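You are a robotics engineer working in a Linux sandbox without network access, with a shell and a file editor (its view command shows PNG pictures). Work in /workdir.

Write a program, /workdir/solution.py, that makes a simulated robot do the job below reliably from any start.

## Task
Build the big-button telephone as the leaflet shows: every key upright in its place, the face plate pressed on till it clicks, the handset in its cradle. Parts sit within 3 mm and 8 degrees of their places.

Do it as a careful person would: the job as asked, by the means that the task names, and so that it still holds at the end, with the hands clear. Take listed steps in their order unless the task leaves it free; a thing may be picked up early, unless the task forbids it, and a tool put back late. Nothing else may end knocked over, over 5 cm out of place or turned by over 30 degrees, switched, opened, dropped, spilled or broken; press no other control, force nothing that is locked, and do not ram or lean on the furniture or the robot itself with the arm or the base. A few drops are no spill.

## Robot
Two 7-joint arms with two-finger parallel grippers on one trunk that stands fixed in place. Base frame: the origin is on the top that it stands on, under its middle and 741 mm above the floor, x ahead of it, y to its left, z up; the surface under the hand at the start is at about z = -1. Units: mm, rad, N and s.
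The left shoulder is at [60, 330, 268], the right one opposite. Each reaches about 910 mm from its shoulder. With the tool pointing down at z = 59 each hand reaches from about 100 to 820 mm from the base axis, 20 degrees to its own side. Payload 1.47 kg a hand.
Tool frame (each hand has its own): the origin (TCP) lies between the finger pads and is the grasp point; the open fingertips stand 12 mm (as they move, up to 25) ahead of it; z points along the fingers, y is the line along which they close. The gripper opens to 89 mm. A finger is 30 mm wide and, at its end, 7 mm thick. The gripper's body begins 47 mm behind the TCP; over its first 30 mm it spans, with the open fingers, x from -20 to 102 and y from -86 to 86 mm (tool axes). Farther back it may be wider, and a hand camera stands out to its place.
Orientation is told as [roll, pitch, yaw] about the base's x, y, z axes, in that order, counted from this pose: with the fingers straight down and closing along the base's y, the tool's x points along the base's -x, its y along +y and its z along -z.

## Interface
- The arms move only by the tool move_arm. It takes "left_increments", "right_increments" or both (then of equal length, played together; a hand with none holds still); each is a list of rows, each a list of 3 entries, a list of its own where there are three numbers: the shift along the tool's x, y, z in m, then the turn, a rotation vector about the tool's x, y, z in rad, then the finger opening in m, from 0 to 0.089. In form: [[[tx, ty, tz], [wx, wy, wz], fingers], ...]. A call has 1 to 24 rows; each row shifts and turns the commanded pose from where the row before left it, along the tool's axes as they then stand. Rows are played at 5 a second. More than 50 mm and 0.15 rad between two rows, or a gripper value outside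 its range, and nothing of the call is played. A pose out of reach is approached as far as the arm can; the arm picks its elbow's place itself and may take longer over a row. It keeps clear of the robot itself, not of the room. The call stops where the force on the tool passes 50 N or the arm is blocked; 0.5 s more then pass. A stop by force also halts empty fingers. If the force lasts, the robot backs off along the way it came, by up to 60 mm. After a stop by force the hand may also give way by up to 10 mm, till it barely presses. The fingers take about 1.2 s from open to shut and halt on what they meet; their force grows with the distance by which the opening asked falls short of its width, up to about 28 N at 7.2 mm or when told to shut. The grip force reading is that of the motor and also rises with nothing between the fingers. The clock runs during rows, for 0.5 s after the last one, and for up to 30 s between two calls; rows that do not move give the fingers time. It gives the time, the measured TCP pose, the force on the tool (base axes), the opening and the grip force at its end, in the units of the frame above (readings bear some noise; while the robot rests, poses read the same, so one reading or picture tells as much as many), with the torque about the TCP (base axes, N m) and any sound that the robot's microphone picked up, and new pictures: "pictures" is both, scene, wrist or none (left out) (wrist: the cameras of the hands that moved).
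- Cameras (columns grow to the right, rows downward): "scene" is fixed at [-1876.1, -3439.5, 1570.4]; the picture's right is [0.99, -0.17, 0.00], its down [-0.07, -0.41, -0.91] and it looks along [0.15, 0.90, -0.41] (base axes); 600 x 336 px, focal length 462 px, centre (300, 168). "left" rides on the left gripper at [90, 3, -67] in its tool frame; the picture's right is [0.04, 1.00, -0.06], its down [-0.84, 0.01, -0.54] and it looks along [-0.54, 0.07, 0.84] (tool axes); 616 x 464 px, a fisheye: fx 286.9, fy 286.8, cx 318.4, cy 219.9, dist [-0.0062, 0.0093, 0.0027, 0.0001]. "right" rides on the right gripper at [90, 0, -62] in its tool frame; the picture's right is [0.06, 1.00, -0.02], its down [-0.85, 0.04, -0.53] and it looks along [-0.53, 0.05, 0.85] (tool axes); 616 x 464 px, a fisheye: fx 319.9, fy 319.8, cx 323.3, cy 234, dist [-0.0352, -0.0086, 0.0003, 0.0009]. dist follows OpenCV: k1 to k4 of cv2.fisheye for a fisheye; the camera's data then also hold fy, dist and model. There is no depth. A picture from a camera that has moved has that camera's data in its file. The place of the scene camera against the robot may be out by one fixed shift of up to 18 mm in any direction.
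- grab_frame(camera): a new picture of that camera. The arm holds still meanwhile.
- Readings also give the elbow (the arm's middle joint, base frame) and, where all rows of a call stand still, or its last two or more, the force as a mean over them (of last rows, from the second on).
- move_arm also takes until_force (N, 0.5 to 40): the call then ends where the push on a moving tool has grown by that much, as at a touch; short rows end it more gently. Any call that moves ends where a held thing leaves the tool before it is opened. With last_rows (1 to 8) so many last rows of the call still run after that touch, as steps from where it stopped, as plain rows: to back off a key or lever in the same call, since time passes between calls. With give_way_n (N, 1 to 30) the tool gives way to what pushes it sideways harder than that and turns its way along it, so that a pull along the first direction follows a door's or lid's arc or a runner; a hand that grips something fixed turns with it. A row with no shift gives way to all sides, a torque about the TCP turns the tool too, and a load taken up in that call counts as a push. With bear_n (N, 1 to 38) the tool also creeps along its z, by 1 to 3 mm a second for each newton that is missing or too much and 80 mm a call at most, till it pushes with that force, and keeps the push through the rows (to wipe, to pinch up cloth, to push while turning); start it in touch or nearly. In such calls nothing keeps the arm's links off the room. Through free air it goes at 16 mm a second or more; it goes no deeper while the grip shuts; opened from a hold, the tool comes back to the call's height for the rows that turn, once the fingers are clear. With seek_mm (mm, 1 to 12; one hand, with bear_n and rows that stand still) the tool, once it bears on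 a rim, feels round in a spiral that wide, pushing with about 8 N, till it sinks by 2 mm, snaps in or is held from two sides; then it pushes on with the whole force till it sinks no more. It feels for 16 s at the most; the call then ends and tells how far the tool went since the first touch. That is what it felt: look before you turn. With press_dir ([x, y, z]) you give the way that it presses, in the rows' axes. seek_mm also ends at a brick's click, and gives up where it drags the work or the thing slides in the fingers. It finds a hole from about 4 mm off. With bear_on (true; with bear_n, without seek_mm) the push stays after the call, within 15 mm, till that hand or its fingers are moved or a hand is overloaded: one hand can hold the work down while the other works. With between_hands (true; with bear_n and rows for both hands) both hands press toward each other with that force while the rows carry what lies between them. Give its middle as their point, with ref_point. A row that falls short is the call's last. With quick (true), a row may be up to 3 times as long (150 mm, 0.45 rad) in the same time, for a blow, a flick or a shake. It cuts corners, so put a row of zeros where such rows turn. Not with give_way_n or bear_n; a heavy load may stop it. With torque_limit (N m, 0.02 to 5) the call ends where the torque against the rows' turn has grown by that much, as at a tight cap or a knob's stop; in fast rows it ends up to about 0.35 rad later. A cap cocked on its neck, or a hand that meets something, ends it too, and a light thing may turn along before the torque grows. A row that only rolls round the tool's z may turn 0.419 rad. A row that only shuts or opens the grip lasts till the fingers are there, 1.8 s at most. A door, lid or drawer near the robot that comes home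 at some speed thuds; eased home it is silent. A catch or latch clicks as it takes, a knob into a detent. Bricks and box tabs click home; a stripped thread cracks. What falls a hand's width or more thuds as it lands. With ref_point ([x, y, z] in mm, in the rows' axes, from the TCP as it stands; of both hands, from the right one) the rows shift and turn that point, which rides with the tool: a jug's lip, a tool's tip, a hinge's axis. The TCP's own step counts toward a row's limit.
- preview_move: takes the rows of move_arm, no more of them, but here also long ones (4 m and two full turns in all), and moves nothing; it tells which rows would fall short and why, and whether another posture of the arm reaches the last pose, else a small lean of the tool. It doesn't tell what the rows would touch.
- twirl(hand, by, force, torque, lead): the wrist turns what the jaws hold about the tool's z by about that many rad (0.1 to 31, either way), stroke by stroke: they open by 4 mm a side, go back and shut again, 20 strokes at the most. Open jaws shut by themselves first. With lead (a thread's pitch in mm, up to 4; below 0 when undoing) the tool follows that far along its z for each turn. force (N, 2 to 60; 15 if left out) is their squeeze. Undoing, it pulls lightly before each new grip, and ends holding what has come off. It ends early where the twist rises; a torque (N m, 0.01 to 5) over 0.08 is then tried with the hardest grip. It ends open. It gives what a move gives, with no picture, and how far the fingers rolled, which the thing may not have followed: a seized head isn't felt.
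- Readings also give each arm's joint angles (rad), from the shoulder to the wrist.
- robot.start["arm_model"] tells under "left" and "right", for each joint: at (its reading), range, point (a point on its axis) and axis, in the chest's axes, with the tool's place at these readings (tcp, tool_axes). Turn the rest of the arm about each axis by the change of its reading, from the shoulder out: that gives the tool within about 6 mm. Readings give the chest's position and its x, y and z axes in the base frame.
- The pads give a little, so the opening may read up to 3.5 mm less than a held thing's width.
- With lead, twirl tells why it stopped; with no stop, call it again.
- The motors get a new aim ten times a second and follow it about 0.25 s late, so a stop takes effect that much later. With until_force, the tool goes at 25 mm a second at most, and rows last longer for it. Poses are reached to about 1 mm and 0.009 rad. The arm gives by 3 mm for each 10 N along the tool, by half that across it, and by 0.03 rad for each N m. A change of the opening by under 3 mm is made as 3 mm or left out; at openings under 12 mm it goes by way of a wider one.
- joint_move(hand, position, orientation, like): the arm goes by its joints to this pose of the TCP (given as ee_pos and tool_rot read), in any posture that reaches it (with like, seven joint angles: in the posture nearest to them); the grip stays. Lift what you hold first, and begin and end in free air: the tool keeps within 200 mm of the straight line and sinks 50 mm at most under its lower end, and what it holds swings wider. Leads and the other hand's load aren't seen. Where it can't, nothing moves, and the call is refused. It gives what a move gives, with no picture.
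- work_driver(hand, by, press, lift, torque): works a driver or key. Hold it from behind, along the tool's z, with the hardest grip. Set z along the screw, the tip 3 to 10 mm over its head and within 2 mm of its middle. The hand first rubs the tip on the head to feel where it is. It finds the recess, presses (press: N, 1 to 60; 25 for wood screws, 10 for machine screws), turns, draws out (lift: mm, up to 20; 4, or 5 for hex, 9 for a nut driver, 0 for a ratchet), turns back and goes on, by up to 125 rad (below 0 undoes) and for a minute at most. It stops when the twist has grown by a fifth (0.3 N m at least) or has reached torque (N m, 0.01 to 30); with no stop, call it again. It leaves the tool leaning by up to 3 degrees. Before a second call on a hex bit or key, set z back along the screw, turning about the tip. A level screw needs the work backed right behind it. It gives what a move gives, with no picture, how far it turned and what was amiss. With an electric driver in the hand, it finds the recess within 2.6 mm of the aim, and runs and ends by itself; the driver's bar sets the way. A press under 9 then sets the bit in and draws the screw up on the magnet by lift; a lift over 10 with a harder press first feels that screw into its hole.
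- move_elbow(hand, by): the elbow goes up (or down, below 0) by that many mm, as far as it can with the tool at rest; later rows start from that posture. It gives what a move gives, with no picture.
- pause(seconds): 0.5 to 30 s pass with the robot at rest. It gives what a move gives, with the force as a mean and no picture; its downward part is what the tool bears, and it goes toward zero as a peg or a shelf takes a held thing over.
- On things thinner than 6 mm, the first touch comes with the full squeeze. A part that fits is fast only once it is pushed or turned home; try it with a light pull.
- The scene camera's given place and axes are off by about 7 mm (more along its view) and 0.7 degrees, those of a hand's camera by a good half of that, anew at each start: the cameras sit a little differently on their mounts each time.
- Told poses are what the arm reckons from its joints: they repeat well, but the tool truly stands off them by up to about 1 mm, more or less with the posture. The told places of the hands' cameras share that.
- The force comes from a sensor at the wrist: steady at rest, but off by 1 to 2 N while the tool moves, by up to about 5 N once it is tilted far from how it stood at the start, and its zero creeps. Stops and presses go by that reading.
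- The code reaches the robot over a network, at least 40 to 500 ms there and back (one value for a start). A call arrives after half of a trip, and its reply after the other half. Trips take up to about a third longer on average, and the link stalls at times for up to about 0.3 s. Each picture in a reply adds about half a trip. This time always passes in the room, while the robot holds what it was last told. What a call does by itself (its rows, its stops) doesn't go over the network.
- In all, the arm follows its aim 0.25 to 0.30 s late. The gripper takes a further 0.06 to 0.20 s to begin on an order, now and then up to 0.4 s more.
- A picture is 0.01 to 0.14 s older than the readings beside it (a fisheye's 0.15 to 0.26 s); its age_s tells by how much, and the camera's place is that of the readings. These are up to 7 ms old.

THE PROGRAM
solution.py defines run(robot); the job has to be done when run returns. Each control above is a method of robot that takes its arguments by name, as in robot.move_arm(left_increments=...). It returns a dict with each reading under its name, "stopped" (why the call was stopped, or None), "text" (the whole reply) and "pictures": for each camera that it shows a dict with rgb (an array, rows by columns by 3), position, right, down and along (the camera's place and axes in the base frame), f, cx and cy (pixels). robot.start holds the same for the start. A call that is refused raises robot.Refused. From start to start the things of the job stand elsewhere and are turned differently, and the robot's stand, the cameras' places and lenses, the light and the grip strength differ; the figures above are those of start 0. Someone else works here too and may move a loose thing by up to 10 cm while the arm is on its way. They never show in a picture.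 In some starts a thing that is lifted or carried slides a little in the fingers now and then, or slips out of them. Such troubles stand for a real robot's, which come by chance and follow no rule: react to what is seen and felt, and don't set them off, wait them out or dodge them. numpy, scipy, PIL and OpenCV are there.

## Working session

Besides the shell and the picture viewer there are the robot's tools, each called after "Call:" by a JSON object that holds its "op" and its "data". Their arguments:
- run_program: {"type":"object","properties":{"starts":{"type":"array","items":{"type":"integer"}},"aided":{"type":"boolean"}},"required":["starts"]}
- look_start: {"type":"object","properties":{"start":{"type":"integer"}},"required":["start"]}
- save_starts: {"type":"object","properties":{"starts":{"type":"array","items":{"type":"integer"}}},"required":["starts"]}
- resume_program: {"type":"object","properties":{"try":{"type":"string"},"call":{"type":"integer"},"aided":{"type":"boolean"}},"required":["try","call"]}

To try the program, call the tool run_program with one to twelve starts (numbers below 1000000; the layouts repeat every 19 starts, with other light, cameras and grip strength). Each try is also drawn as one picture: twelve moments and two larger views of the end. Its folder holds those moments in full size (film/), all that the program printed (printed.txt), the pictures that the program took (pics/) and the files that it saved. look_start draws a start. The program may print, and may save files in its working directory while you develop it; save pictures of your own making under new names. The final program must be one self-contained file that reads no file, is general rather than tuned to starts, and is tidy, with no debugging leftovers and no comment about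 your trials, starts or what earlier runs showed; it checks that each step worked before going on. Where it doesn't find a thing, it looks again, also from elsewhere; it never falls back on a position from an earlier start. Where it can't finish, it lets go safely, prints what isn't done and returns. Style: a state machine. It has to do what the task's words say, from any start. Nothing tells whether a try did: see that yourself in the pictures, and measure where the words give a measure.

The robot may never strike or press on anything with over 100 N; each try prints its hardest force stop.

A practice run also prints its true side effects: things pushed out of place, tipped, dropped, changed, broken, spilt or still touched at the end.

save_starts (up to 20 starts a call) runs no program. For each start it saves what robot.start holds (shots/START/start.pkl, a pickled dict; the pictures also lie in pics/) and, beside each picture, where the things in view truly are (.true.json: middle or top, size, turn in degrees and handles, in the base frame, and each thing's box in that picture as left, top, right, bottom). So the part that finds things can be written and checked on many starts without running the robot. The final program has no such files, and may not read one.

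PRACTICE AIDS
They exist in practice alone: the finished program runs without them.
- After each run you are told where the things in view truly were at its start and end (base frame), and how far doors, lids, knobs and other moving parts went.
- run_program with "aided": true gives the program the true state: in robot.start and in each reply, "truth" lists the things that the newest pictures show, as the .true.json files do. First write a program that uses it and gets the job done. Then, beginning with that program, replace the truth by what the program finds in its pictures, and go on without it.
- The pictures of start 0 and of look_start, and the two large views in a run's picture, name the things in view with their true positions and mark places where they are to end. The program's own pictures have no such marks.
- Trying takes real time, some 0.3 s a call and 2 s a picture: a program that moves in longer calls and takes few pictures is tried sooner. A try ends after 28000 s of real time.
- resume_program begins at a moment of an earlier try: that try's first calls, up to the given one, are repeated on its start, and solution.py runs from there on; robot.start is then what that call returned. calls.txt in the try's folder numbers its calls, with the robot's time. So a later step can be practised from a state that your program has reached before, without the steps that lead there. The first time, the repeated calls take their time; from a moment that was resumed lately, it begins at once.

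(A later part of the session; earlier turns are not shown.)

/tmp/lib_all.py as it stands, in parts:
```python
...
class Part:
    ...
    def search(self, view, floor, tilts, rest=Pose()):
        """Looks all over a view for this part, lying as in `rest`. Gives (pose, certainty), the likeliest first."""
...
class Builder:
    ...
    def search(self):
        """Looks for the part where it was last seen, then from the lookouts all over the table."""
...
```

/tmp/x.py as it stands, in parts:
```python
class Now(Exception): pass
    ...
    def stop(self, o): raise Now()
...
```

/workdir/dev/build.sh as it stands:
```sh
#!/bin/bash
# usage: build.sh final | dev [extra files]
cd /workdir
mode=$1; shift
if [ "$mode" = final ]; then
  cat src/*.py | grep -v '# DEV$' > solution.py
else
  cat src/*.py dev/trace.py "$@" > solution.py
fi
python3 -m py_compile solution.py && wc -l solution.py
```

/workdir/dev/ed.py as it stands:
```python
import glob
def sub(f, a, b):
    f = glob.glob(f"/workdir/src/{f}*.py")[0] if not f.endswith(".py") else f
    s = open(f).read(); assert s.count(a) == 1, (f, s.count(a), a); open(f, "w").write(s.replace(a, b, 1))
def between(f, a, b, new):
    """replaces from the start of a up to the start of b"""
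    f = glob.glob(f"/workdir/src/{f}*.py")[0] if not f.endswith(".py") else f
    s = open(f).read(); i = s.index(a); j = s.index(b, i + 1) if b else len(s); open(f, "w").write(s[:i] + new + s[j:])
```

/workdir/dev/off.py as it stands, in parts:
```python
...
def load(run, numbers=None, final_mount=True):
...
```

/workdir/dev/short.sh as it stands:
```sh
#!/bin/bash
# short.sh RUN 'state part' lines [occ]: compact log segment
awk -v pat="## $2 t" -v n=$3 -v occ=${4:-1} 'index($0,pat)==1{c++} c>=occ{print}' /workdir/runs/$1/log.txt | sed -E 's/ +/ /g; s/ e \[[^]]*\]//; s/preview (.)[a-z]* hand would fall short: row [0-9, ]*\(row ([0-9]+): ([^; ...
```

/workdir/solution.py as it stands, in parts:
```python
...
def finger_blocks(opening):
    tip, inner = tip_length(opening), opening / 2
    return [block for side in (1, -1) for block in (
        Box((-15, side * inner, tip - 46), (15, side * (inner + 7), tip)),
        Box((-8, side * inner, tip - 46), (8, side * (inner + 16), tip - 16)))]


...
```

View /workdir/view/a.png

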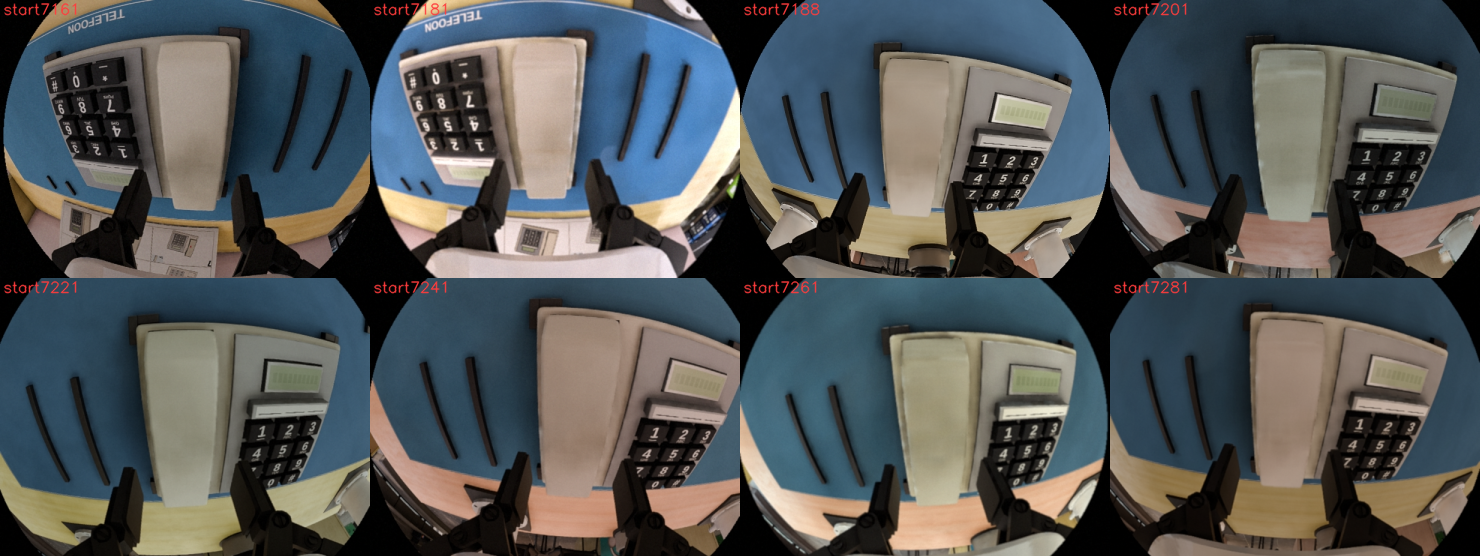

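```bash
cd /workdir && python3 - <<'E'
import glob,re
rows=[]
for f in sorted(glob.glob('runs/0[34]*_*/log.txt')):
    if f[5:8] not in ('036','037','041','043'): continue
    part=None; keys={'l':[],'r':[]}
    for l in open(f):
        m=re.match(r' *CAL .* tilt \S+ +(\S+) ',l)
        if m: sc=float(m.group(1))
        m=re.match(r' *mv (.) .*rot \[(.*?)\]',l)
        if m: arm=m.group(1); rot=m.group(2); last=l
        m=re.match(r'## press (.*) t\d',l)
        if m: part=m.group(1)
        if re.match(r' *press \[',l):
            v=[float(x) for x in re.search(r'\[(.*?)\]',l).group(1).split()]
            if part.startswith('key'): keys[arm].append(v[-1])
            if part.startswith('face'): rows.append((sc,round(v[-1]-sum(keys[arm])/max(1,len(keys[arm])),1),f[14:-8],arm,rot.split()[-1]))
for r in sorted(rows): print(r)
E
dev/short.sh 043_start7241 "press face plate" 12; dev/short.sh 043_start7261 "pick key 7" 9; ls runs/043_start7261/pics | wc -l
```

```text
(0.9642, -0.2, '5001', 'l', '82.6')
(0.9661, 0.1, '6084', 'l', '82.9')
(0.9665, 0.3, '7221', 'r', '83.2')
(0.9675, 0.3, '6024', 'r', '83.4')
(0.9689, 0.2, '7281', 'l', '83.1')
(0.969, 0.6, '5055', 'r', '83.3')
(0.9702, -0.3, '6146', 'l', '-90.2')
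(0.9709, 0.9, '237', 'l', '-90.')
(0.9737, 0.3, '236', 'l', '-95.6')
(0.9874, 0.0, '5098', 'l', '-85.7')
(0.9878, 0.5, '7181', 'r', '-88.')
(0.9879, 0.1, '7188', 'l', '-85.8')
(0.9911, 0.3, '5027', 'l', '-90.7')
(0.9933, 0.2, '239', 'l', '-91.')
(0.9948, 0.1, '6125', 'r', '-85.1')
(0.9984, 0.2, '243', 'l', '-91.1')
(0.9987, 0.1, '5069', 'l', '-90.7')
(1.0028, 0.1, '238', 'l', '91.')
(1.0045, 0.5, '5083', 'l', '90.5')
(1.0046, 0.5, '7201', 'l', '91.1')
(1.007, -0.1, '6004', 'l', '-89.4')
(1.01, 0.2, '5013', 'l', '-91.8')
(1.0207, 0.2, '7161', 'l', '92.4')
(1.025, 0.1, '242', 'l', '88.6')
(1.0317, 0.5, '6104', 'l', '90.')
(1.0326, 0.0, '241', 'r', '-92.2')
(1.0349, 0.3, '6064', 'l', '-90.7')
(1.0383, 1.3, '7241', 'l', '93.5')
(1.0385, 0.4, '7261', 'l', '-90.3')
(1.0386, 0.1, '6044', 'l', '93.7')
## press face plate t981.7
 mv l t982.8 n1 [371. 103.9 79.9] rot [ 0.2 -0.2 93.6] F [0.1 0.4 0. ] w 17.3 0.2 q [-0.9 0.8 1.6 2.5 -1. 1. -0.2] 
 mv l t984.3 n1 [371.4 103.8 79.8] rot [ 0.2 -0.2 93.6] F [-0.1 0.6 0. ] w 0.0 21.5 q [-0.9 0.8 1.6 2.5 -1. 1. -0.2] 
 mv l t986.4 n6 [371.4 102.9 65.5] rot [ 0.2 -0.2 93.6] F [-0.3 0.5 1.1] w 0.0 21.9 q [-0.9 0.8 1.5 2.5 -1. 0.9 -0.2] {'until_force': 3.0} stopped in row 6 (left hand): t
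 mv l t988.3 n5 [371.5 103.2 65.2] rot [ 0.1 0.1 93.6] F [-0.1 -0.2 9.1] w 0.0 22.0 q [-0.9 0.7 1.5 2.5 -1. 0.9 -0.2] {'bear_n': np.float64(10.0), 'give_way_n': 1.0} 
 mv l t990.2 n5 [371.7 103.2 64.7] rot [ 0.3 0.3 93.5] F [-0.4 -0.3 16.1] w 0.0 22.3 q [-0.9 0.8 1.5 2.5 -1. 0.9 -0.2] {'bear_n': np.float64(18.0), 'give_way_n': 1.0} 
 mv l t992.1 n5 [371.6 103.1 64.5] rot [ 0.2 0.2 93.5] F [ 0.6 0.8 24.5] w 0.0 21.3 q [-0.9 0.7 1.5 2.5 -1. 0.9 -0.2] {'bear_n': np.float64(26.0), 'give_way_n': 1.0} 
 mv l t994.0 n5 [371.1 103.2 64.1] rot [ 0. 0.3 93.5] F [-0.1 -1.5 30.8] w 0.0 21.9 q [-0.9 0.7 1.5 2.5 -1. 0.9 -0.2] {'bear_n': np.float64(33.0), 'give_way_n': 1.0} ['he
 press [3. 2.7 2.2 2. 1.6] [-0.1 -1.5 30.8] True
 mv l t996.0 n5 [371.2 103.2 64.1] rot [ 0.3 0.1 93.7] F [-0.2 2. 20.6] w 0.0 22.1 q [-0.9 0.7 1.5 2.5 -1. 0.9 -0.2] {'bear_n': 18.0, 'give_way_n': 1.0} 
 mv l t997.9 n5 [371.2 103.3 64.3] rot [ 0.5 0.2 93.7] F [ 0.9 0. 11.1] w 0.0 22.6 q [-0.9 0.7 1.5 2.5 -1. 0.9 -0.2] {'bear_n': 11.0, 'give_way_n': 1.0} 
 mv l t999.8 n5 [370.9 103.5 64.3] rot [ 0.7 0.2 93.7] F [ 0.8 -0.1 4.3] w 0.0 21.4 q [-0.9 0.7 1.5 2.5 -1. 0.9 -0.2] {'bear_n': 5.0, 'give_way_n': 1.0} 
## pick key 7 t506.9
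 mv r t511.5 n6 [481.7 30.6 56.1] rot [ 0.5 0.2 -91.5] F [-0.1 -0.1 0.1] w 43.1 0.1 q [ 0.5 0.5 0.3 1.9 -0.2 0.8 -0.7] 
 view 49 
 free 0.84 (481.5, 30.8, 3.8) yaw 178.4 tilt 0.4
 pick 0.83 (481.5, 30.7, 3.8) yaw 178.4 tilt 0.0 
 grasp lean 0.00 width 26.9 open 43 rough 0 left 0.00
 mv r t512.5 n1 [481.5 30.4 55.9] rot [ 0. 0.1 -91.5] F [ 0. -0.2 0.2] w 43.1 0.0 q [ 0.4 0.5 0.3 1.9 -0.2 0.8 -0.7] 
 mv r t514.2 n3 [481.6 31. 39.5] rot [ -0.1 0.1 -91.5] F [-0.2 -0.1 0.5] w 43.7 0.4 q [ 0.5 0.6 0.3 1.9 -0.2 0.7 -0.7] {'until_force': 5.0} stopped in row 3 (right hand):
key 7, pick: the fingers met something
176
```

```bash
cd /workdir && ls runs/043_start7261/pics | sed -n 95,110p; python3 - <<'E'
import glob,cv2
fs=sorted(glob.glob('runs/043_start7261/pics/*.png'))
import json
for f in fs:
    j=json.load(open(f[:-4]+'.json'))
    p=j.get('position')
    if 'right' in f and abs(p[0]-481)<15 and 100<p[1]<140 and p[2]<130: print(f,p); im=cv2.imread(f); cv2.imwrite('view/a.png',cv2.resize((255*(im/255.)**0.6).astype('uint8')[120:464,100:540],None,fx=2.5,fy=2.5,interpolation=cv2.INTER_CUBIC))
E
```

```text
329_right.json
329_right.png
332_right.json
332_right.png
338_right.json
338_right.png
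357_right.json
357_right.png
359_right.json
359_right.png
362_right.json
362_right.png
367_right.json
367_right.png
370_right.json
370_right.png
runs/043_start7261/pics/362_right.png [478.3, 118.4, 118.6]
```

View /workdir/view/a.png

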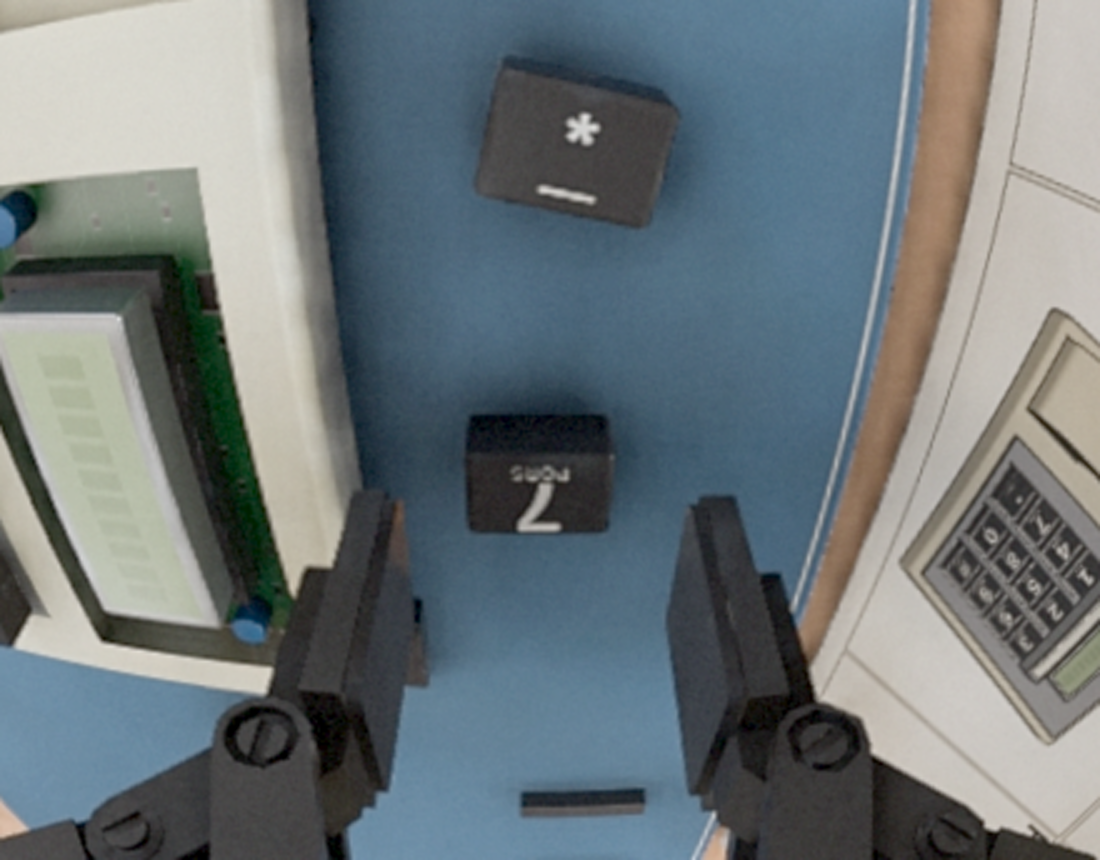

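```bash
cd /workdir && PYTHONPATH=dev python3 - <<'E'
from ed import *
sub("20","(8, side * (inner + 16), tip - 16)))]","(8, side * (inner + 14), tip - 8)))]")
E
dev/build.sh final; awk 'length>120' solution.py; grep -n -E "trace|DEV|truth" solution.py; cp solution.py dev/final_b.py; python3 -c "print([n%19 for n in (8002,8023,8044,8064,8084,8104,8124,8144, 8164,8184,8204,8224,8244,8264,8284,8304)])"
```

```text
2110 solution.py
[3, 5, 7, 8, 9, 10, 11, 12, 13, 14, 15, 16, 17, 18, 0, 1]
```

Call:
{"op": "run_program", "data": {"starts": [8002,8023,8044,8064,8084,8104,8124,8144]}}

```text
start 8002: the program ran to its end; ended at 199 s after 84 calls; force stops 0; side effects: none; picture: runs/044_start8002/film.png
truly, at the start (base frame, mm): telephone circuit board middle [495.0, -150.0, 14.0], turned -167.0 degrees; display module middle [389.0, -172.0, 11.0], turned -13.0 degrees; speaker capsule middle [477.0, 301.0, 7.0], turned 148.0 degrees; one keycap middle [265.0, -341.0, 9.0], turned -39.0 degrees; two keycap middle [222.0, -212.0, 9.0], turned 127.0 degrees; three keycap middle [441.0, -103.0, 9.0], turned 169.0 degrees; four keycap middle [199.0, -335.0, 6.0], turned 116.0 degrees; five keycap middle [401.0, -294.0, 9.0], turned 47.0 degrees; six keycap middle [224.0, -71.0, 9.0], turned 131.0 degrees; seven keycap middle [481.0, 29.0, 9.0], turned 179.0 degrees; eight keycap middle [320.0, -203.0, 9.0], turned -24.0 degrees; nine keycap middle [475.0, -340.0, 9.0], turned 57.0 degrees; star keycap middle [487.0, 92.0, 9.0], turned -13.0 degrees; zero keycap middle [162.0, -244.0, 1.0], turned -99.0 degrees; hash keycap middle [405.0, -76.0, 9.0], turned 150.0 degrees; cordless handset middle [351.0, 401.0, 23.0], turned 96.0 degrees
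truly, at the end (base frame, mm): telephone circuit board middle [397.0, 40.0, 24.0], turned -92.0 degrees; display module middle [389.0, -172.0, 11.0], turned -13.0 degrees; speaker capsule middle [477.0, 301.0, 7.0], turned 148.0 degrees; one keycap middle [265.0, -341.0, 9.0], turned -39.0 degrees; two keycap middle [222.0, -212.0, 9.0], turned 127.0 degrees; three keycap middle [441.0, -103.0, 9.0], turned 169.0 degrees; four keycap middle [199.0, -335.0, 6.0], turned 116.0 degrees; five keycap middle [401.0, -294.0, 9.0], turned 47.0 degrees; six keycap middle [224.0, -71.0, 9.0], turned 131.0 degrees; seven keycap middle [481.0, 29.0, 9.0], turned 179.0 degrees; eight keycap middle [320.0, -203.0, 9.0], turned -24.0 degrees; nine keycap middle [475.0, -340.0, 9.0], turned 57.0 degrees; star keycap middle [487.0, 92.0, 9.0], turned -13.0 degrees; zero keycap middle [162.0, -244.0, 1.0], turned -99.0 degrees; hash keycap middle [405.0, -76.0, 9.0], turned 150.0 degrees; cordless handset middle [351.0, 401.0, 23.0], turned 96.0 degrees
circuit board, align: stopped in row 15 (left hand): the held thing left the tool; the commanded pose is now the measured one
circuit board, inspect: out of reach
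circuit board, inspect: out of reach
circuit board, inspect: out of reach
circuit board, inspect: out of reach
circuit board, inspect: out of reach
circuit board, inspect: out of reach
circuit board, inspect: out of reach
circuit board, inspect: out of reach
circuit board, inspect: out of reach
circuit board, inspect: out of reach
circuit board, inspect: out of reach
circuit board, inspect: out of reach
circuit board, inspect: out of reach
circuit board, inspect: out of reach
Not done: the circuit board is not in its place.
Not done: the speaker is not in its place.
Not done: the display is not in its place.
Not done: the key 1 is not in its place.
Not done: the key 2 is not in its place.
Not done: the key 3 is not in its place.
Not done: the key 4 is not in its place.
Not done: the key 5 is not in its place.
Not done: the key 6 is not in its place.
Not done: the key 7 is not in its place.
Not done: the key 8 is not in its place.
Not done: the key 9 is not in its place.
Not done: the key * is not in its place.
Not done: the key 0 is not in its place.
Not done: the key # is not in its place.
Not done: the face plate is not in its place.
Not done: the handset is not in its place.

start 8023: the program ran to its end; ended at 1012 s after 614 calls; force stops 0; side effects: none; picture: runs/044_start8023/film.png
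truly, at the start (base frame, mm): telephone circuit board middle [479.0, -116.0, 11.0], turned -93.0 degrees; display module middle [465.0, -305.0, 8.0], turned 36.0 degrees; speaker capsule middle [475.0, 360.0, 5.0], turned 4.0 degrees; one keycap middle [459.0, 37.0, 6.0], turned -66.0 degrees; two keycap middle [319.0, -49.0, 6.0], turned 163.0 degrees; three keycap middle [394.0, -207.0, 6.0], turned -19.0 degrees; five keycap middle [509.0, -212.0, 6.0], turned 55.0 degrees; six keycap middle [489.0, -15.0, 6.0], turned 123.0 degrees; seven keycap middle [200.0, -146.0, 6.0], turned 110.0 degrees; eight keycap middle [467.0, 185.0, 6.0], turned 64.0 degrees; star keycap middle [312.0, -167.0, 6.0], turned 5.0 degrees; hash keycap middle [132.0, -225.0, -2.0], turned 81.0 degrees; cordless handset middle [345.0, 500.0, 20.0], turned -69.0 degrees; face plate middle [311.0, 316.0, 15.0], turned -88.0 degrees; telephone leaflet middle [633.0, 133.0, 119.0], turned -89.0 degrees; telephone base middle [330.0, 106.0, 16.0], turned -90.0 degrees
truly, at the end (base frame, mm): telephone circuit board middle [387.0, 70.0, 14.0], turned -89.0 degrees; display module middle [387.0, 70.0, 20.0], turned 91.0 degrees; speaker capsule middle [329.0, 175.0, 26.0], turned -38.0 degrees; one keycap middle [335.0, 104.0, 29.0], turned -90.0 degrees; two keycap middle [334.0, 70.0, 29.0], turned -90.0 degrees; three keycap middle [335.0, 38.0, 29.0], turned -90.0 degrees; four keycap middle [309.0, 103.0, 29.0], turned -89.0 degrees; five keycap middle [309.0, 70.0, 29.0], turned -89.0 degrees; six keycap middle [309.0, 38.0, 29.0], turned -90.0 degrees; seven keycap middle [283.0, 103.0, 29.0], turned -89.0 degrees; eight keycap middle [283.0, 70.0, 29.0], turned -89.0 degrees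; nine keycap middle [284.0, 37.0, 29.0], turned -90.0 degrees; star keycap middle [257.0, 103.0, 29.0], turned -90.0 degrees; zero keycap middle [258.0, 70.0, 29.0], turned -90.0 degrees; hash keycap middle [258.0, 37.0, 29.0], turned -90.0 degrees; cordless handset middle [330.0, 175.0, 34.0], turned -89.0 degrees
key 2, insert: it is caught in the housing

start 8044: the program ran to its end; ended at 958 s after 534 calls; force stops 1, the hardest at 50 N; side effects: none; picture: runs/044_start8044/film.png
truly, at the start (base frame, mm): telephone circuit board middle [464.0, -160.0, 11.0], turned 88.0 degrees; display module middle [483.0, -361.0, 8.0], turned -13.0 degrees; speaker capsule middle [422.0, 248.0, 5.0], turned -113.0 degrees; one keycap middle [244.0, -308.0, 6.0], turned 125.0 degrees; two keycap middle [349.0, -284.0, 6.0], turned -12.0 degrees; three keycap middle [197.0, -105.0, 6.0], turned 81.0 degrees; four keycap middle [260.0, -250.0, 6.0], turned -70.0 degrees; five keycap middle [446.0, -19.0, 6.0], turned -179.0 degrees; six keycap middle [321.0, -379.0, 6.0], turned 48.0 degrees; seven keycap middle [394.0, -80.0, 6.0], turned 22.0 degrees; eight keycap middle [352.0, -79.0, 6.0], turned -177.0 degrees; nine keycap middle [227.0, -199.0, 6.0], turned 3.0 degrees; star keycap middle [447.0, 70.0, 6.0], turned 67.0 degrees; zero keycap middle [265.0, -371.0, 6.0], turned -124.0 degrees; hash keycap middle [409.0, -320.0, 6.0], turned -62.0 degrees; cordless handset middle [380.0, 406.0, 19.0], turned -89.0 degrees
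truly, at the end (base frame, mm): display module middle [358.0, 25.0, 20.0], turned 95.0 degrees; speaker capsule middle [295.0, 120.0, 26.0], turned -98.0 degrees; one keycap middle [305.0, 51.0, 28.0], turned -85.0 degrees; two keycap middle [307.0, 20.0, 28.0], turned -85.0 degrees; three keycap middle [310.0, -11.0, 28.0], turned -85.0 degrees; four keycap middle [280.0, 50.0, 28.0], turned -85.0 degrees; five keycap middle [282.0, 18.0, 28.0], turned -85.0 degrees; six keycap middle [285.0, -13.0, 28.0], turned -85.0 degrees; seven keycap middle [255.0, 48.0, 28.0], turned -85.0 degrees; eight keycap middle [258.0, 17.0, 28.0], turned -85.0 degrees; nine keycap middle [261.0, -16.0, 28.0], turned -85.0 degrees; star keycap middle [231.0, 45.0, 28.0], turned -85.0 degrees; zero keycap middle [233.0, 14.0, 28.0], turned -85.0 degrees; hash keycap middle [236.0, -17.0, 28.0], turned -85.0 degrees; cordless handset middle [294.0, 120.0, 33.0], turned -85.0 degrees; face plate middle [303.0, 20.0, 29.0], turned -85.0 degrees
key 6, inspect: not where it was

start 8064: the program ran to its end; ended at 967 s after 561 calls; force stops 0; side effects: none; picture: runs/044_start8064/film.png
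truly, at the start (base frame, mm): telephone circuit board middle [445.0, -142.0, 17.0], turned 110.0 degrees; display module middle [387.0, -373.0, 15.0], turned -4.0 degrees; speaker capsule middle [505.0, 292.0, 11.0], turned 37.0 degrees; one keycap middle [260.0, -343.0, 13.0], turned 109.0 degrees; two keycap middle [474.0, 49.0, 13.0], turned 23.0 degrees; three keycap middle [195.0, -178.0, 13.0], turned -33.0 degrees; four keycap middle [343.0, -83.0, 13.0], turned -151.0 degrees; five keycap middle [312.0, -307.0, 13.0], turned 166.0 degrees; six keycap middle [97.0, -166.0, 5.0], turned -131.0 degrees; seven keycap middle [420.0, -329.0, 13.0], turned 65.0 degrees; eight keycap middle [458.0, -35.0, 13.0], turned 71.0 degrees; nine keycap middle [82.0, -44.0, 5.0], turned 111.0 degrees; star keycap middle [217.0, -282.0, 13.0], turned -31.0 degrees; zero keycap middle [475.0, 110.0, 13.0], turned -8.0 degrees; hash keycap middle [163.0, -220.0, 5.0], turned 111.0 degrees; cordless handset middle [386.0, 417.0, 26.0], turned -104.0 degrees
truly, at the end (base frame, mm): display module middle [390.0, 37.0, 26.0], turned 84.0 degrees; speaker capsule middle [345.0, 139.0, 32.0], turned 4.0 degrees; one keycap middle [343.0, 72.0, 34.0], turned -95.0 degrees; two keycap middle [340.0, 41.0, 34.0], turned -96.0 degrees; three keycap middle [337.0, 10.0, 34.0], turned -95.0 degrees; four keycap middle [319.0, 74.0, 34.0], turned -95.0 degrees; five keycap middle [316.0, 43.0, 34.0], turned -95.0 degrees; six keycap middle [313.0, 12.0, 34.0], turned -96.0 degrees; seven keycap middle [295.0, 77.0, 34.0], turned -96.0 degrees; eight keycap middle [291.0, 46.0, 34.0], turned -95.0 degrees; nine keycap middle [289.0, 15.0, 34.0], turned -96.0 degrees; star keycap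 middle [270.0, 78.0, 34.0], turned -96.0 degrees; zero keycap middle [267.0, 48.0, 34.0], turned -96.0 degrees; hash keycap middle [264.0, 17.0, 34.0], turned -95.0 degrees; cordless handset middle [345.0, 140.0, 39.0], turned 85.0 degrees; face plate middle [336.0, 41.0, 35.0], turned -96.0 degrees

start 8084: the program ran to its end; ended at 1150 s after 618 calls; force stops 0; side effects: none; picture: runs/044_start8084/film.png
truly, at the start (base frame, mm): telephone circuit board middle [450.0, -131.0, 11.0], turned 82.0 degrees; display module middle [440.0, -241.0, 8.0], turned 128.0 degrees; speaker capsule middle [497.0, 305.0, 5.0], turned -159.0 degrees; one keycap middle [517.0, -387.0, -1.0], turned -155.0 degrees; two keycap middle [241.0, -309.0, 6.0], turned -114.0 degrees; three keycap middle [453.0, 4.0, 6.0], turned -14.0 degrees; four keycap middle [88.0, -193.0, -1.0], turned -160.0 degrees; five keycap middle [183.0, -58.0, 6.0], turned -46.0 degrees; six keycap middle [280.0, -358.0, 6.0], turned 138.0 degrees; seven keycap middle [301.0, -157.0, 6.0], turned 116.0 degrees; eight keycap middle [366.0, -78.0, 6.0], turned -116.0 degrees; nine keycap middle [210.0, -165.0, 6.0], turned -54.0 degrees; star keycap middle [468.0, 74.0, 6.0], turned -129.0 degrees; zero keycap middle [89.0, -145.0, -1.0], turned -154.0 degrees; hash keycap middle [311.0, -326.0, 6.0], turned -39.0 degrees; cordless handset middle [296.0, 485.0, 16.0], turned -67.0 degrees
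truly, at the end (base frame, mm): telephone circuit board middle [364.0, 47.0, 13.0], turned -90.0 degrees; display module middle [364.0, 47.0, 19.0], turned 90.0 degrees; speaker capsule middle [312.0, 144.0, 25.0], turned 174.0 degrees; one keycap middle [316.0, 78.0, 27.0], turned -90.0 degrees; two keycap middle [315.0, 46.0, 28.0], turned -90.0 degrees; three keycap middle [316.0, 15.0, 27.0], turned -90.0 degrees; four keycap middle [292.0, 77.0, 27.0], turned -90.0 degrees; five keycap middle [291.0, 46.0, 27.0], turned -90.0 degrees; six keycap middle [291.0, 15.0, 27.0], turned -90.0 degrees; seven keycap middle [267.0, 77.0, 27.0], turned -90.0 degrees; eight keycap middle [267.0, 46.0, 27.0], turned -91.0 degrees; nine keycap middle [267.0, 16.0, 27.0], turned -90.0 degrees; star keycap middle [243.0, 77.0, 27.0], turned -90.0 degrees; zero keycap middle [243.0, 46.0, 27.0], turned -90.0 degrees; hash keycap middle [243.0, 16.0, 27.0], turned -90.0 degrees; cordless handset middle [312.0, 144.0, 32.0], turned -91.0 degrees
speaker, search: not found
speaker, search: not found

start 8104: the program ran to its end; ended at 829 s after 539 calls; force stops 0; side effects: none; picture: runs/044_start8104/film.png
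truly, at the start (base frame, mm): telephone circuit board middle [487.0, -116.0, 13.0], turned 96.0 degrees; display module middle [353.0, -270.0, 10.0], turned -47.0 degrees; speaker capsule middle [502.0, 353.0, 7.0], turned -45.0 degrees; one keycap middle [336.0, -335.0, 9.0], turned -144.0 degrees; two keycap middle [506.0, 32.0, 9.0], turned 71.0 degrees; three keycap middle [376.0, -131.0, 9.0], turned 5.0 degrees; four keycap middle [266.0, -119.0, 9.0], turned -176.0 degrees; five keycap middle [552.0, -250.0, 1.0], turned -175.0 degrees; six keycap middle [269.0, -159.0, 9.0], turned -103.0 degrees; seven keycap middle [292.0, -335.0, 9.0], turned 151.0 degrees; eight keycap middle [478.0, 91.0, 9.0], turned 16.0 degrees; nine keycap middle [292.0, -79.0, 9.0], turned 146.0 degrees; star keycap middle [362.0, -66.0, 9.0], turned 95.0 degrees; zero keycap middle [198.0, -125.0, 6.0], turned -147.0 degrees; hash keycap middle [241.0, -289.0, 9.0], turned -42.0 degrees; cordless handset middle [414.0, 438.0, 22.0], turned -92.0 degrees
truly, at the end (base frame, mm): telephone circuit board middle [396.0, 79.0, 16.0], turned -89.0 degrees; display module middle [396.0, 79.0, 22.0], turned 91.0 degrees; speaker capsule middle [340.0, 179.0, 28.0], turned -81.0 degrees; one keycap middle [345.0, 110.0, 31.0], turned -89.0 degrees; two keycap middle [345.0, 78.0, 31.0], turned -90.0 degrees; three keycap middle [346.0, 47.0, 31.0], turned -90.0 degrees; four keycap middle [320.0, 110.0, 31.0], turned -90.0 degrees; five keycap middle [320.0, 78.0, 31.0], turned -90.0 degrees; six keycap middle [321.0, 46.0, 31.0], turned -90.0 degrees; seven keycap middle [295.0, 110.0, 31.0], turned -89.0 degrees; eight keycap middle [295.0, 78.0, 31.0], turned -89.0 degrees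; nine keycap middle [296.0, 46.0, 31.0], turned -89.0 degrees; star keycap middle [270.0, 109.0, 31.0], turned -89.0 degrees; zero keycap middle [270.0, 77.0, 31.0], turned -89.0 degrees; hash keycap middle [271.0, 45.0, 31.0], turned -90.0 degrees; cordless handset middle [340.0, 179.0, 35.0], turned -89.0 degrees

start 8124: the program ran to its end; ended at 937 s after 615 calls; force stops 0; side effects: none; picture: runs/044_start8124/film.png
truly, at the start (base frame, mm): telephone circuit board middle [437.0, -189.0, 11.0], turned -98.0 degrees; display module middle [356.0, -283.0, 8.0], turned 164.0 degrees; speaker capsule middle [481.0, 294.0, 5.0], turned -105.0 degrees; one keycap middle [268.0, -378.0, 7.0], turned 56.0 degrees; two keycap middle [195.0, -192.0, 7.0], turned 66.0 degrees; three keycap middle [273.0, -105.0, 7.0], turned 53.0 degrees; four keycap middle [478.0, 16.0, 7.0], turned -140.0 degrees; five keycap middle [505.0, -262.0, 4.0], turned -141.0 degrees; six keycap middle [284.0, -153.0, 7.0], turned 129.0 degrees; seven keycap middle [397.0, -390.0, 7.0], turned 113.0 degrees; eight keycap middle [258.0, -245.0, 7.0], turned -60.0 degrees; nine keycap middle [329.0, -182.0, 7.0], turned 151.0 degrees; star keycap middle [476.0, -45.0, 7.0], turned -73.0 degrees; zero keycap middle [192.0, -393.0, 7.0], turned 120.0 degrees; hash keycap middle [184.0, -318.0, 7.0], turned -135.0 degrees; cordless handset middle [317.0, 374.0, 20.0], turned -77.0 degrees
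truly, at the end (base frame, mm): display module middle [365.0, 12.0, 20.0], turned -90.0 degrees; speaker capsule middle [311.0, 112.0, 26.0], turned -141.0 degrees; one keycap middle [314.0, 44.0, 28.0], turned -90.0 degrees; two keycap middle [314.0, 12.0, 28.0], turned -91.0 degrees; three keycap middle [314.0, -20.0, 28.0], turned -91.0 degrees; four keycap middle [290.0, 43.0, 28.0], turned -91.0 degrees; five keycap middle [289.0, 13.0, 28.0], turned -91.0 degrees; six keycap middle [289.0, -19.0, 28.0], turned -91.0 degrees; seven keycap middle [265.0, 44.0, 28.0], turned -91.0 degrees; eight keycap middle [265.0, 12.0, 28.0], turned -91.0 degrees; nine keycap middle [264.0, -19.0, 28.0], turned -91.0 degrees; star keycap middle [240.0, 44.0, 28.0], turned -91.0 degrees; zero keycap middle [240.0, 12.0, 28.0], turned -91.0 degrees; hash keycap middle [239.0, -19.0, 28.0], turned -91.0 degrees; cordless handset middle [311.0, 112.0, 33.0], turned -91.0 degrees; face plate middle [310.0, 12.0, 29.0], turned -91.0 degrees
key 1, insert: it is caught in the housing

start 8144: the program ran to its end; ended at 953 s after 528 calls; force stops 0; side effects: none; picture: runs/044_start8144/film.png
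truly, at the start (base frame, mm): telephone circuit board middle [433.0, -87.0, 15.0], turned 100.0 degrees; display module middle [422.0, -206.0, 12.0], turned -87.0 degrees; speaker capsule middle [477.0, 353.0, 9.0], turned 142.0 degrees; one keycap middle [514.0, -255.0, 7.0], turned -98.0 degrees; two keycap middle [364.0, -239.0, 11.0], turned 17.0 degrees; three keycap middle [445.0, 147.0, 11.0], turned -114.0 degrees; four keycap middle [169.0, -290.0, 3.0], turned -90.0 degrees; five keycap middle [327.0, -113.0, 11.0], turned -105.0 degrees; six keycap middle [475.0, 14.0, 11.0], turned 43.0 degrees; seven keycap middle [210.0, -183.0, 11.0], turned 134.0 degrees; eight keycap middle [305.0, -49.0, 11.0], turned -122.0 degrees; nine keycap middle [174.0, -79.0, 8.0], turned 3.0 degrees; star keycap middle [259.0, -76.0, 11.0], turned -3.0 degrees; zero keycap middle [272.0, -238.0, 11.0], turned -135.0 degrees; hash keycap middle [129.0, -236.0, 3.0], turned 157.0 degrees; cordless handset middle [274.0, 516.0, 21.0], turned -129.0 degrees
truly, at the end (base frame, mm): display module middle [358.0, 98.0, 24.0], turned -88.0 degrees; speaker capsule middle [300.0, 194.0, 30.0], turned 115.0 degrees; one keycap middle [307.0, 127.0, 32.0], turned -88.0 degrees; two keycap middle [307.0, 96.0, 32.0], turned -88.0 degrees; three keycap middle [309.0, 65.0, 32.0], turned -88.0 degrees; four keycap middle [283.0, 125.0, 32.0], turned -88.0 degrees; five keycap middle [284.0, 94.0, 32.0], turned -88.0 degrees; six keycap middle [285.0, 64.0, 32.0], turned -88.0 degrees; seven keycap middle [258.0, 124.0, 32.0], turned -88.0 degrees; eight keycap middle [259.0, 94.0, 32.0], turned -88.0 degrees; nine keycap middle [260.0, 63.0, 32.0], turned -88.0 degrees; star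 keycap middle [234.0, 123.0, 32.0], turned -88.0 degrees; zero keycap middle [235.0, 93.0, 32.0], turned -87.0 degrees; hash keycap middle [236.0, 62.0, 32.0], turned -87.0 degrees; cordless handset middle [300.0, 194.0, 37.0], turned 92.0 degrees; face plate middle [304.0, 95.0, 33.0], turned -88.0 degrees
```

```bash
cd /workdir
cat dev/resume.py; cat dev/trace.py; ls runs/044_start8002/pics; sed -n 36,84p runs/044_start8002/calls.txt | tr '\n' ';'; grep -v -E "(preview_move|move_arm|joint_move)$" runs/044_start8044/calls.txt | head
```

```text
#!/usr/bin/env python3
"""resume.py RUN 'state part' [occurrence] [extra.py] : builds a dev solution that resumes there; prints the call number"""
import sys, re, subprocess
run, what = sys.argv[1:3]; occ = int(sys.argv[3]) if len(sys.argv) > 3 else 0; extra = sys.argv[4:]
d = f"/workdir/runs/{run}/"
lines = [l for l in open(d + "log.txt") if l.startswith("## ") and not l.startswith("## survey")]
snaps = open(d + "states.txt").read().splitlines()
i = [k for k, l in enumerate(lines) if l.startswith("## " + what + " t")][occ]
t, snap = eval(snaps[i].replace("np.float64", ""))
calls = [l for l in open(d + "calls.txt")]
open("/tmp/resume_main.py", "w").write(f"\nSNAP = {snap!r}\ndef MAIN(robot):\n    fake_start(robot)\n    b = Builder(robot); b.run(restore(b, SNAP))\n")
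subprocess.run(["/workdir/dev/build.sh", "dev", "/tmp/resume_main.py"] + extra)
print(lines[i].strip()); print("".join(l[:90].rstrip() + "\n" for l in calls if any(abs(float(x) - t) < .16 for x in re.findall(r"\d+\.\d+", l[:40])[:1])))


# DEV-ONLY tracing
import pickle, time, sys, io, base64, zlib
np.set_printoptions(precision=2, suppress=True, linewidth=220)
_N = [0]; _T0 = time.time(); TRUTH = {}; FRESH = {}; CALLS = [0]; STOP_AT = None
TRUE_NAME = dict(zip(["key " + c for c in "123456789*0#"], [n + " keycap" for n in "one two three four five six seven eight nine star zero hash".split()]))
TRUE_NAME.update({"circuit board": "telephone circuit board", "speaker": "speaker capsule", "display": "display module", "face plate": "face plate", "handset": "cordless handset"})
def trace(*a): print("   ", *a)
def _truth(r):
    if r.get("pictures"):
        FRESH.clear()
        for t in r.get("truth") or []: TRUTH[t["name"]] = FRESH[t["name"]] = t
def trace_error(part, pose):
    t = FRESH.get(TRUE_NAME[part.name])
    if not t or "yaw" not in t: return ""
    return "TRUE-est %s yaw %.0f tilt %.0f" % ((t["centre"] - pose(part.size * (0, 0, .5))).round(1), np.degrees(wrap(np.radians(t["yaw"]) - pose.yaw)), t["tilt"])
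def trace_move(arm, now, options):
    r = arm.reply; _truth(r); e = arm.pose.p - now[-1].p
    extra = [l for l in r["text"].split("\n") if not l.startswith(("time", "left_", "right_", "chest", "stopped", "left joints", "right joints"))]
    print("      mv", arm.side[0], "t%.1f" % r["time"], "n%d" % len(now), arm.pose.p, "rot", np.degrees(arm.reading("tool_rot")).round(1), "e", e.round(1), "F", arm.force, "w", arm.width, r[arm.side + "_grip_force"],
          "q", arm.reading("joint angles").round(1), {k: v for k, v in options.items() if k not in ("pictures", "press_dir")} or "", r["stopped"] or "", extra or "")
def trace_view(v):
    r = v.arm.reply; _truth(r)
    d = dict(picture={k: x for k, x in r["pictures"][v.arm.side].items() if k != "rgb"}, png=cv2.imencode(".png", np.asarray(r["pictures"][v.arm.side]["rgb"]))[1], side=v.arm.side,
             tool=(v.tool.p, v.tool.R), width=v.opening, mount=(v.arm.mount_error.p, v.arm.mount_error.R), truth=dict(TRUTH), time=r["time"])
    pickle.dump(d, open("w%03d.pkl" % _N[0], "wb")); v.number = _N[0]; print("      view", _N[0], trace_rest(v.arm)); _N[0] += 1
    return v
REST = False
def trace_rest(arm):
    if not REST: return ""
    r = arm.robot.pause(seconds=0.5)
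    return "rest %s %s" % (np.subtract(r[arm.side + "_ee_pos"], arm.reading("ee_pos")), np.degrees(np.subtract(r[arm.side + "_tool_rot"], arm.reading("tool_rot"))))
def _p(P): return None if P is None else (P.p.tolist(), P.R.tolist())
def snapshot(b, state):
    B = b.bench; g = b.grasp
    return dict(state=state.value, arm=b.arms.index(b.arm), arms=[(_p(a.aim), a.opening, _p(a.mount_error), _p(a.camera_in_tool), a.shoulder.tolist()) for a in b.arms],
                housing=(_p(B.housing.pose), float(B.housing.scale)), leaflet=(_p(B.fixtures[-1].pose), B.fixtures[-1].half.tolist()),
                parts=[(_p(p.pose), float(p.certainty), p.seated) for p in B.parts], part=B.parts.index(b.part) if b.part else None, holding=bool(b.holding), target=_p(b.target),
                grasp=g and (_p(g.held), float(g.width), float(g.opening)), last_seen=None if b.last_seen is None else (b.suspect if state is State.LOCATE else b.last_seen).tolist())
def restore(b, d):
    P = lambda x: None if x is None else Pose(*x); B = b.bench
    for a, (aim, o, m, c, s) in zip(b.arms, d["arms"]): a.aim, a.opening, a.mount_error, a.camera_in_tool = P(aim), o, P(m), P(c)
    b.robot.start["pictures"] = {}
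    b.arm = b.arms[d["arm"]]; B.housing = Housing(P(d["housing"][0]), d["housing"][1]); B.lay_out()
    h = np.array(d["leaflet"][1]); B.leaflet = Box(-h, h, P(d["leaflet"][0])); B.fixtures.append(B.leaflet)
    for p, (pose, c, s) in zip(B.parts, d["parts"]): p.pose, p.certainty, p.seated = P(pose), c, s
    b.part = None if d["part"] is None else B.parts[d["part"]]; b.holding = d["holding"]; b.target = P(d["target"])
    b.last_seen = b.suspect = None if d["last_seen"] is None else np.array(d["last_seen"])
    if d["grasp"] and b.part: b.grasp = Grasp(b.arm, b.part, P(d["grasp"][0]), d["grasp"][1], False)
    return State(d["state"])
def trace_state(b, state):
    t = max(a.reply["time"] for a in b.arms)
    print("##", state.value, b.part.name if b.part else "", "t%.1f cpu %.0f real %.0f" % (t, time.process_time(), time.time() - _T0))
    if b.bench.parts: open("states.txt", "a").write(repr((t, snapshot(b, state))) + "\n")
    try: return HOOK(b, state)
    except (Setback, b.robot.Refused) as e: return b.recover(state, e)
def fake_start(robot):
    pic = dict(rgb=np.zeros((4, 4, 3)), f=1, cx=0, cy=0, dist=[0] * 4, right=[1, 0, 0], down=[0, 1, 0], along=[0, 0, 1], position=[0, 0, 0])
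    robot.start["pictures"] = dict(left=pic, right=pic)
    robot.start.setdefault("arm_model", {s: dict(point=[0, [60, y, 0]]) for s, y in (("left", 330), ("right", -330))})
def HOOK(b, state): return state
def run(robot):
    _truth(robot.start)
    sys.stdout = open("log.txt", "w")
    try: MAIN(robot)
    except Exception:
        import traceback; traceback.print_exc(file=sys.stdout); print("CRASH", traceback.format_exc()[-300:], file=sys.__stdout__)
    finally:
        pickle.dump(dict(truth=TRUTH), open("end.pkl", "wb")); sys.stdout.flush(); sys.stdout = sys.__stdout__
def MAIN(robot): Builder(robot).run()

def _pose_repr(self):
    x, y, z = self.p
    return f"({x:.1f}, {y:.1f}, {z:.1f}) yaw {np.degrees(self.yaw):.1f} tilt {np.degrees(self.tilt):.1f}"
Pose.__repr__ = _pose_repr
000_left.json
000_left.png
000_right.json
000_right.png
000_scene.json
000_scene.png
006_left.json
006_left.png
009_left.json
009_left.png
011_left.json
011_left.png
014_left.json
014_left.png
030_right.json
030_right.png
032_right.json
032_right.png
035_right.json
035_right.png
037_right.json
037_right.png
048_right.json
048_right.png
059_left.json
059_left.png
062_left.json
062_left.png
069_left.json
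069_left.png
072_left.json
072_left.png
075_left.json
075_left.png
078_left.json
078_left.png
080_left.json
080_left.png
083_left.json
083_left.png
086_left.json
086_left.png
088_left.json
088_left.png
091_left.json
091_left.png
094_left.json
094_left.png
096_left.json
096_left.png
099_left.json
099_left.png
101_left.json
101_left.png
104_left.json
104_left.png
106_left.json
106_left.png
36 70.1 s move_arm;37 71.6 s move_arm;38 80.5 s preview_move;39 86.0 s move_arm;40 89.1 s joint_move;41 93.0 s joint_move;42 93.2 s preview_move;43 98.7 s move_arm;44 99.5 s move_arm;45 100.2 s preview_move;46 100.3 s preview_move;47 101.9 s move_arm;48 102.9 s move_arm;49 104.4 s move_arm;50 105.8 s move_arm;51 106.9 s move_arm;52 107.0 s preview_move;53 110.3 s move_arm;54 110.5 s preview_move;55 114.3 s move_arm;56 118.9 s preview_move;57 120.3 s move_arm;58 125.2 s preview_move;59 126.6 s move_arm;60 130.5 s preview_move;61 131.9 s move_arm;62 136.1 s preview_move;63 137.5 s move_arm;64 141.0 s preview_move;65 142.5 s move_arm;66 147.1 s preview_move;67 148.5 s move_arm;68 152.6 s preview_move;69 154.0 s move_arm;70 158.3 s preview_move;71 159.8 s move_arm;72 163.6 s preview_move;73 165.1 s move_arm;74 168.8 s preview_move;75 170.2 s move_arm;76 175.1 s preview_move;77 176.5 s move_arm;78 181.1 s preview_move;79 182.6 s move_arm;80 187.1 s preview_move;81 188.6 s move_arm;82 192.8 s preview_move;83 198.3 s move_arm;84 199.1 s move_arm;
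```

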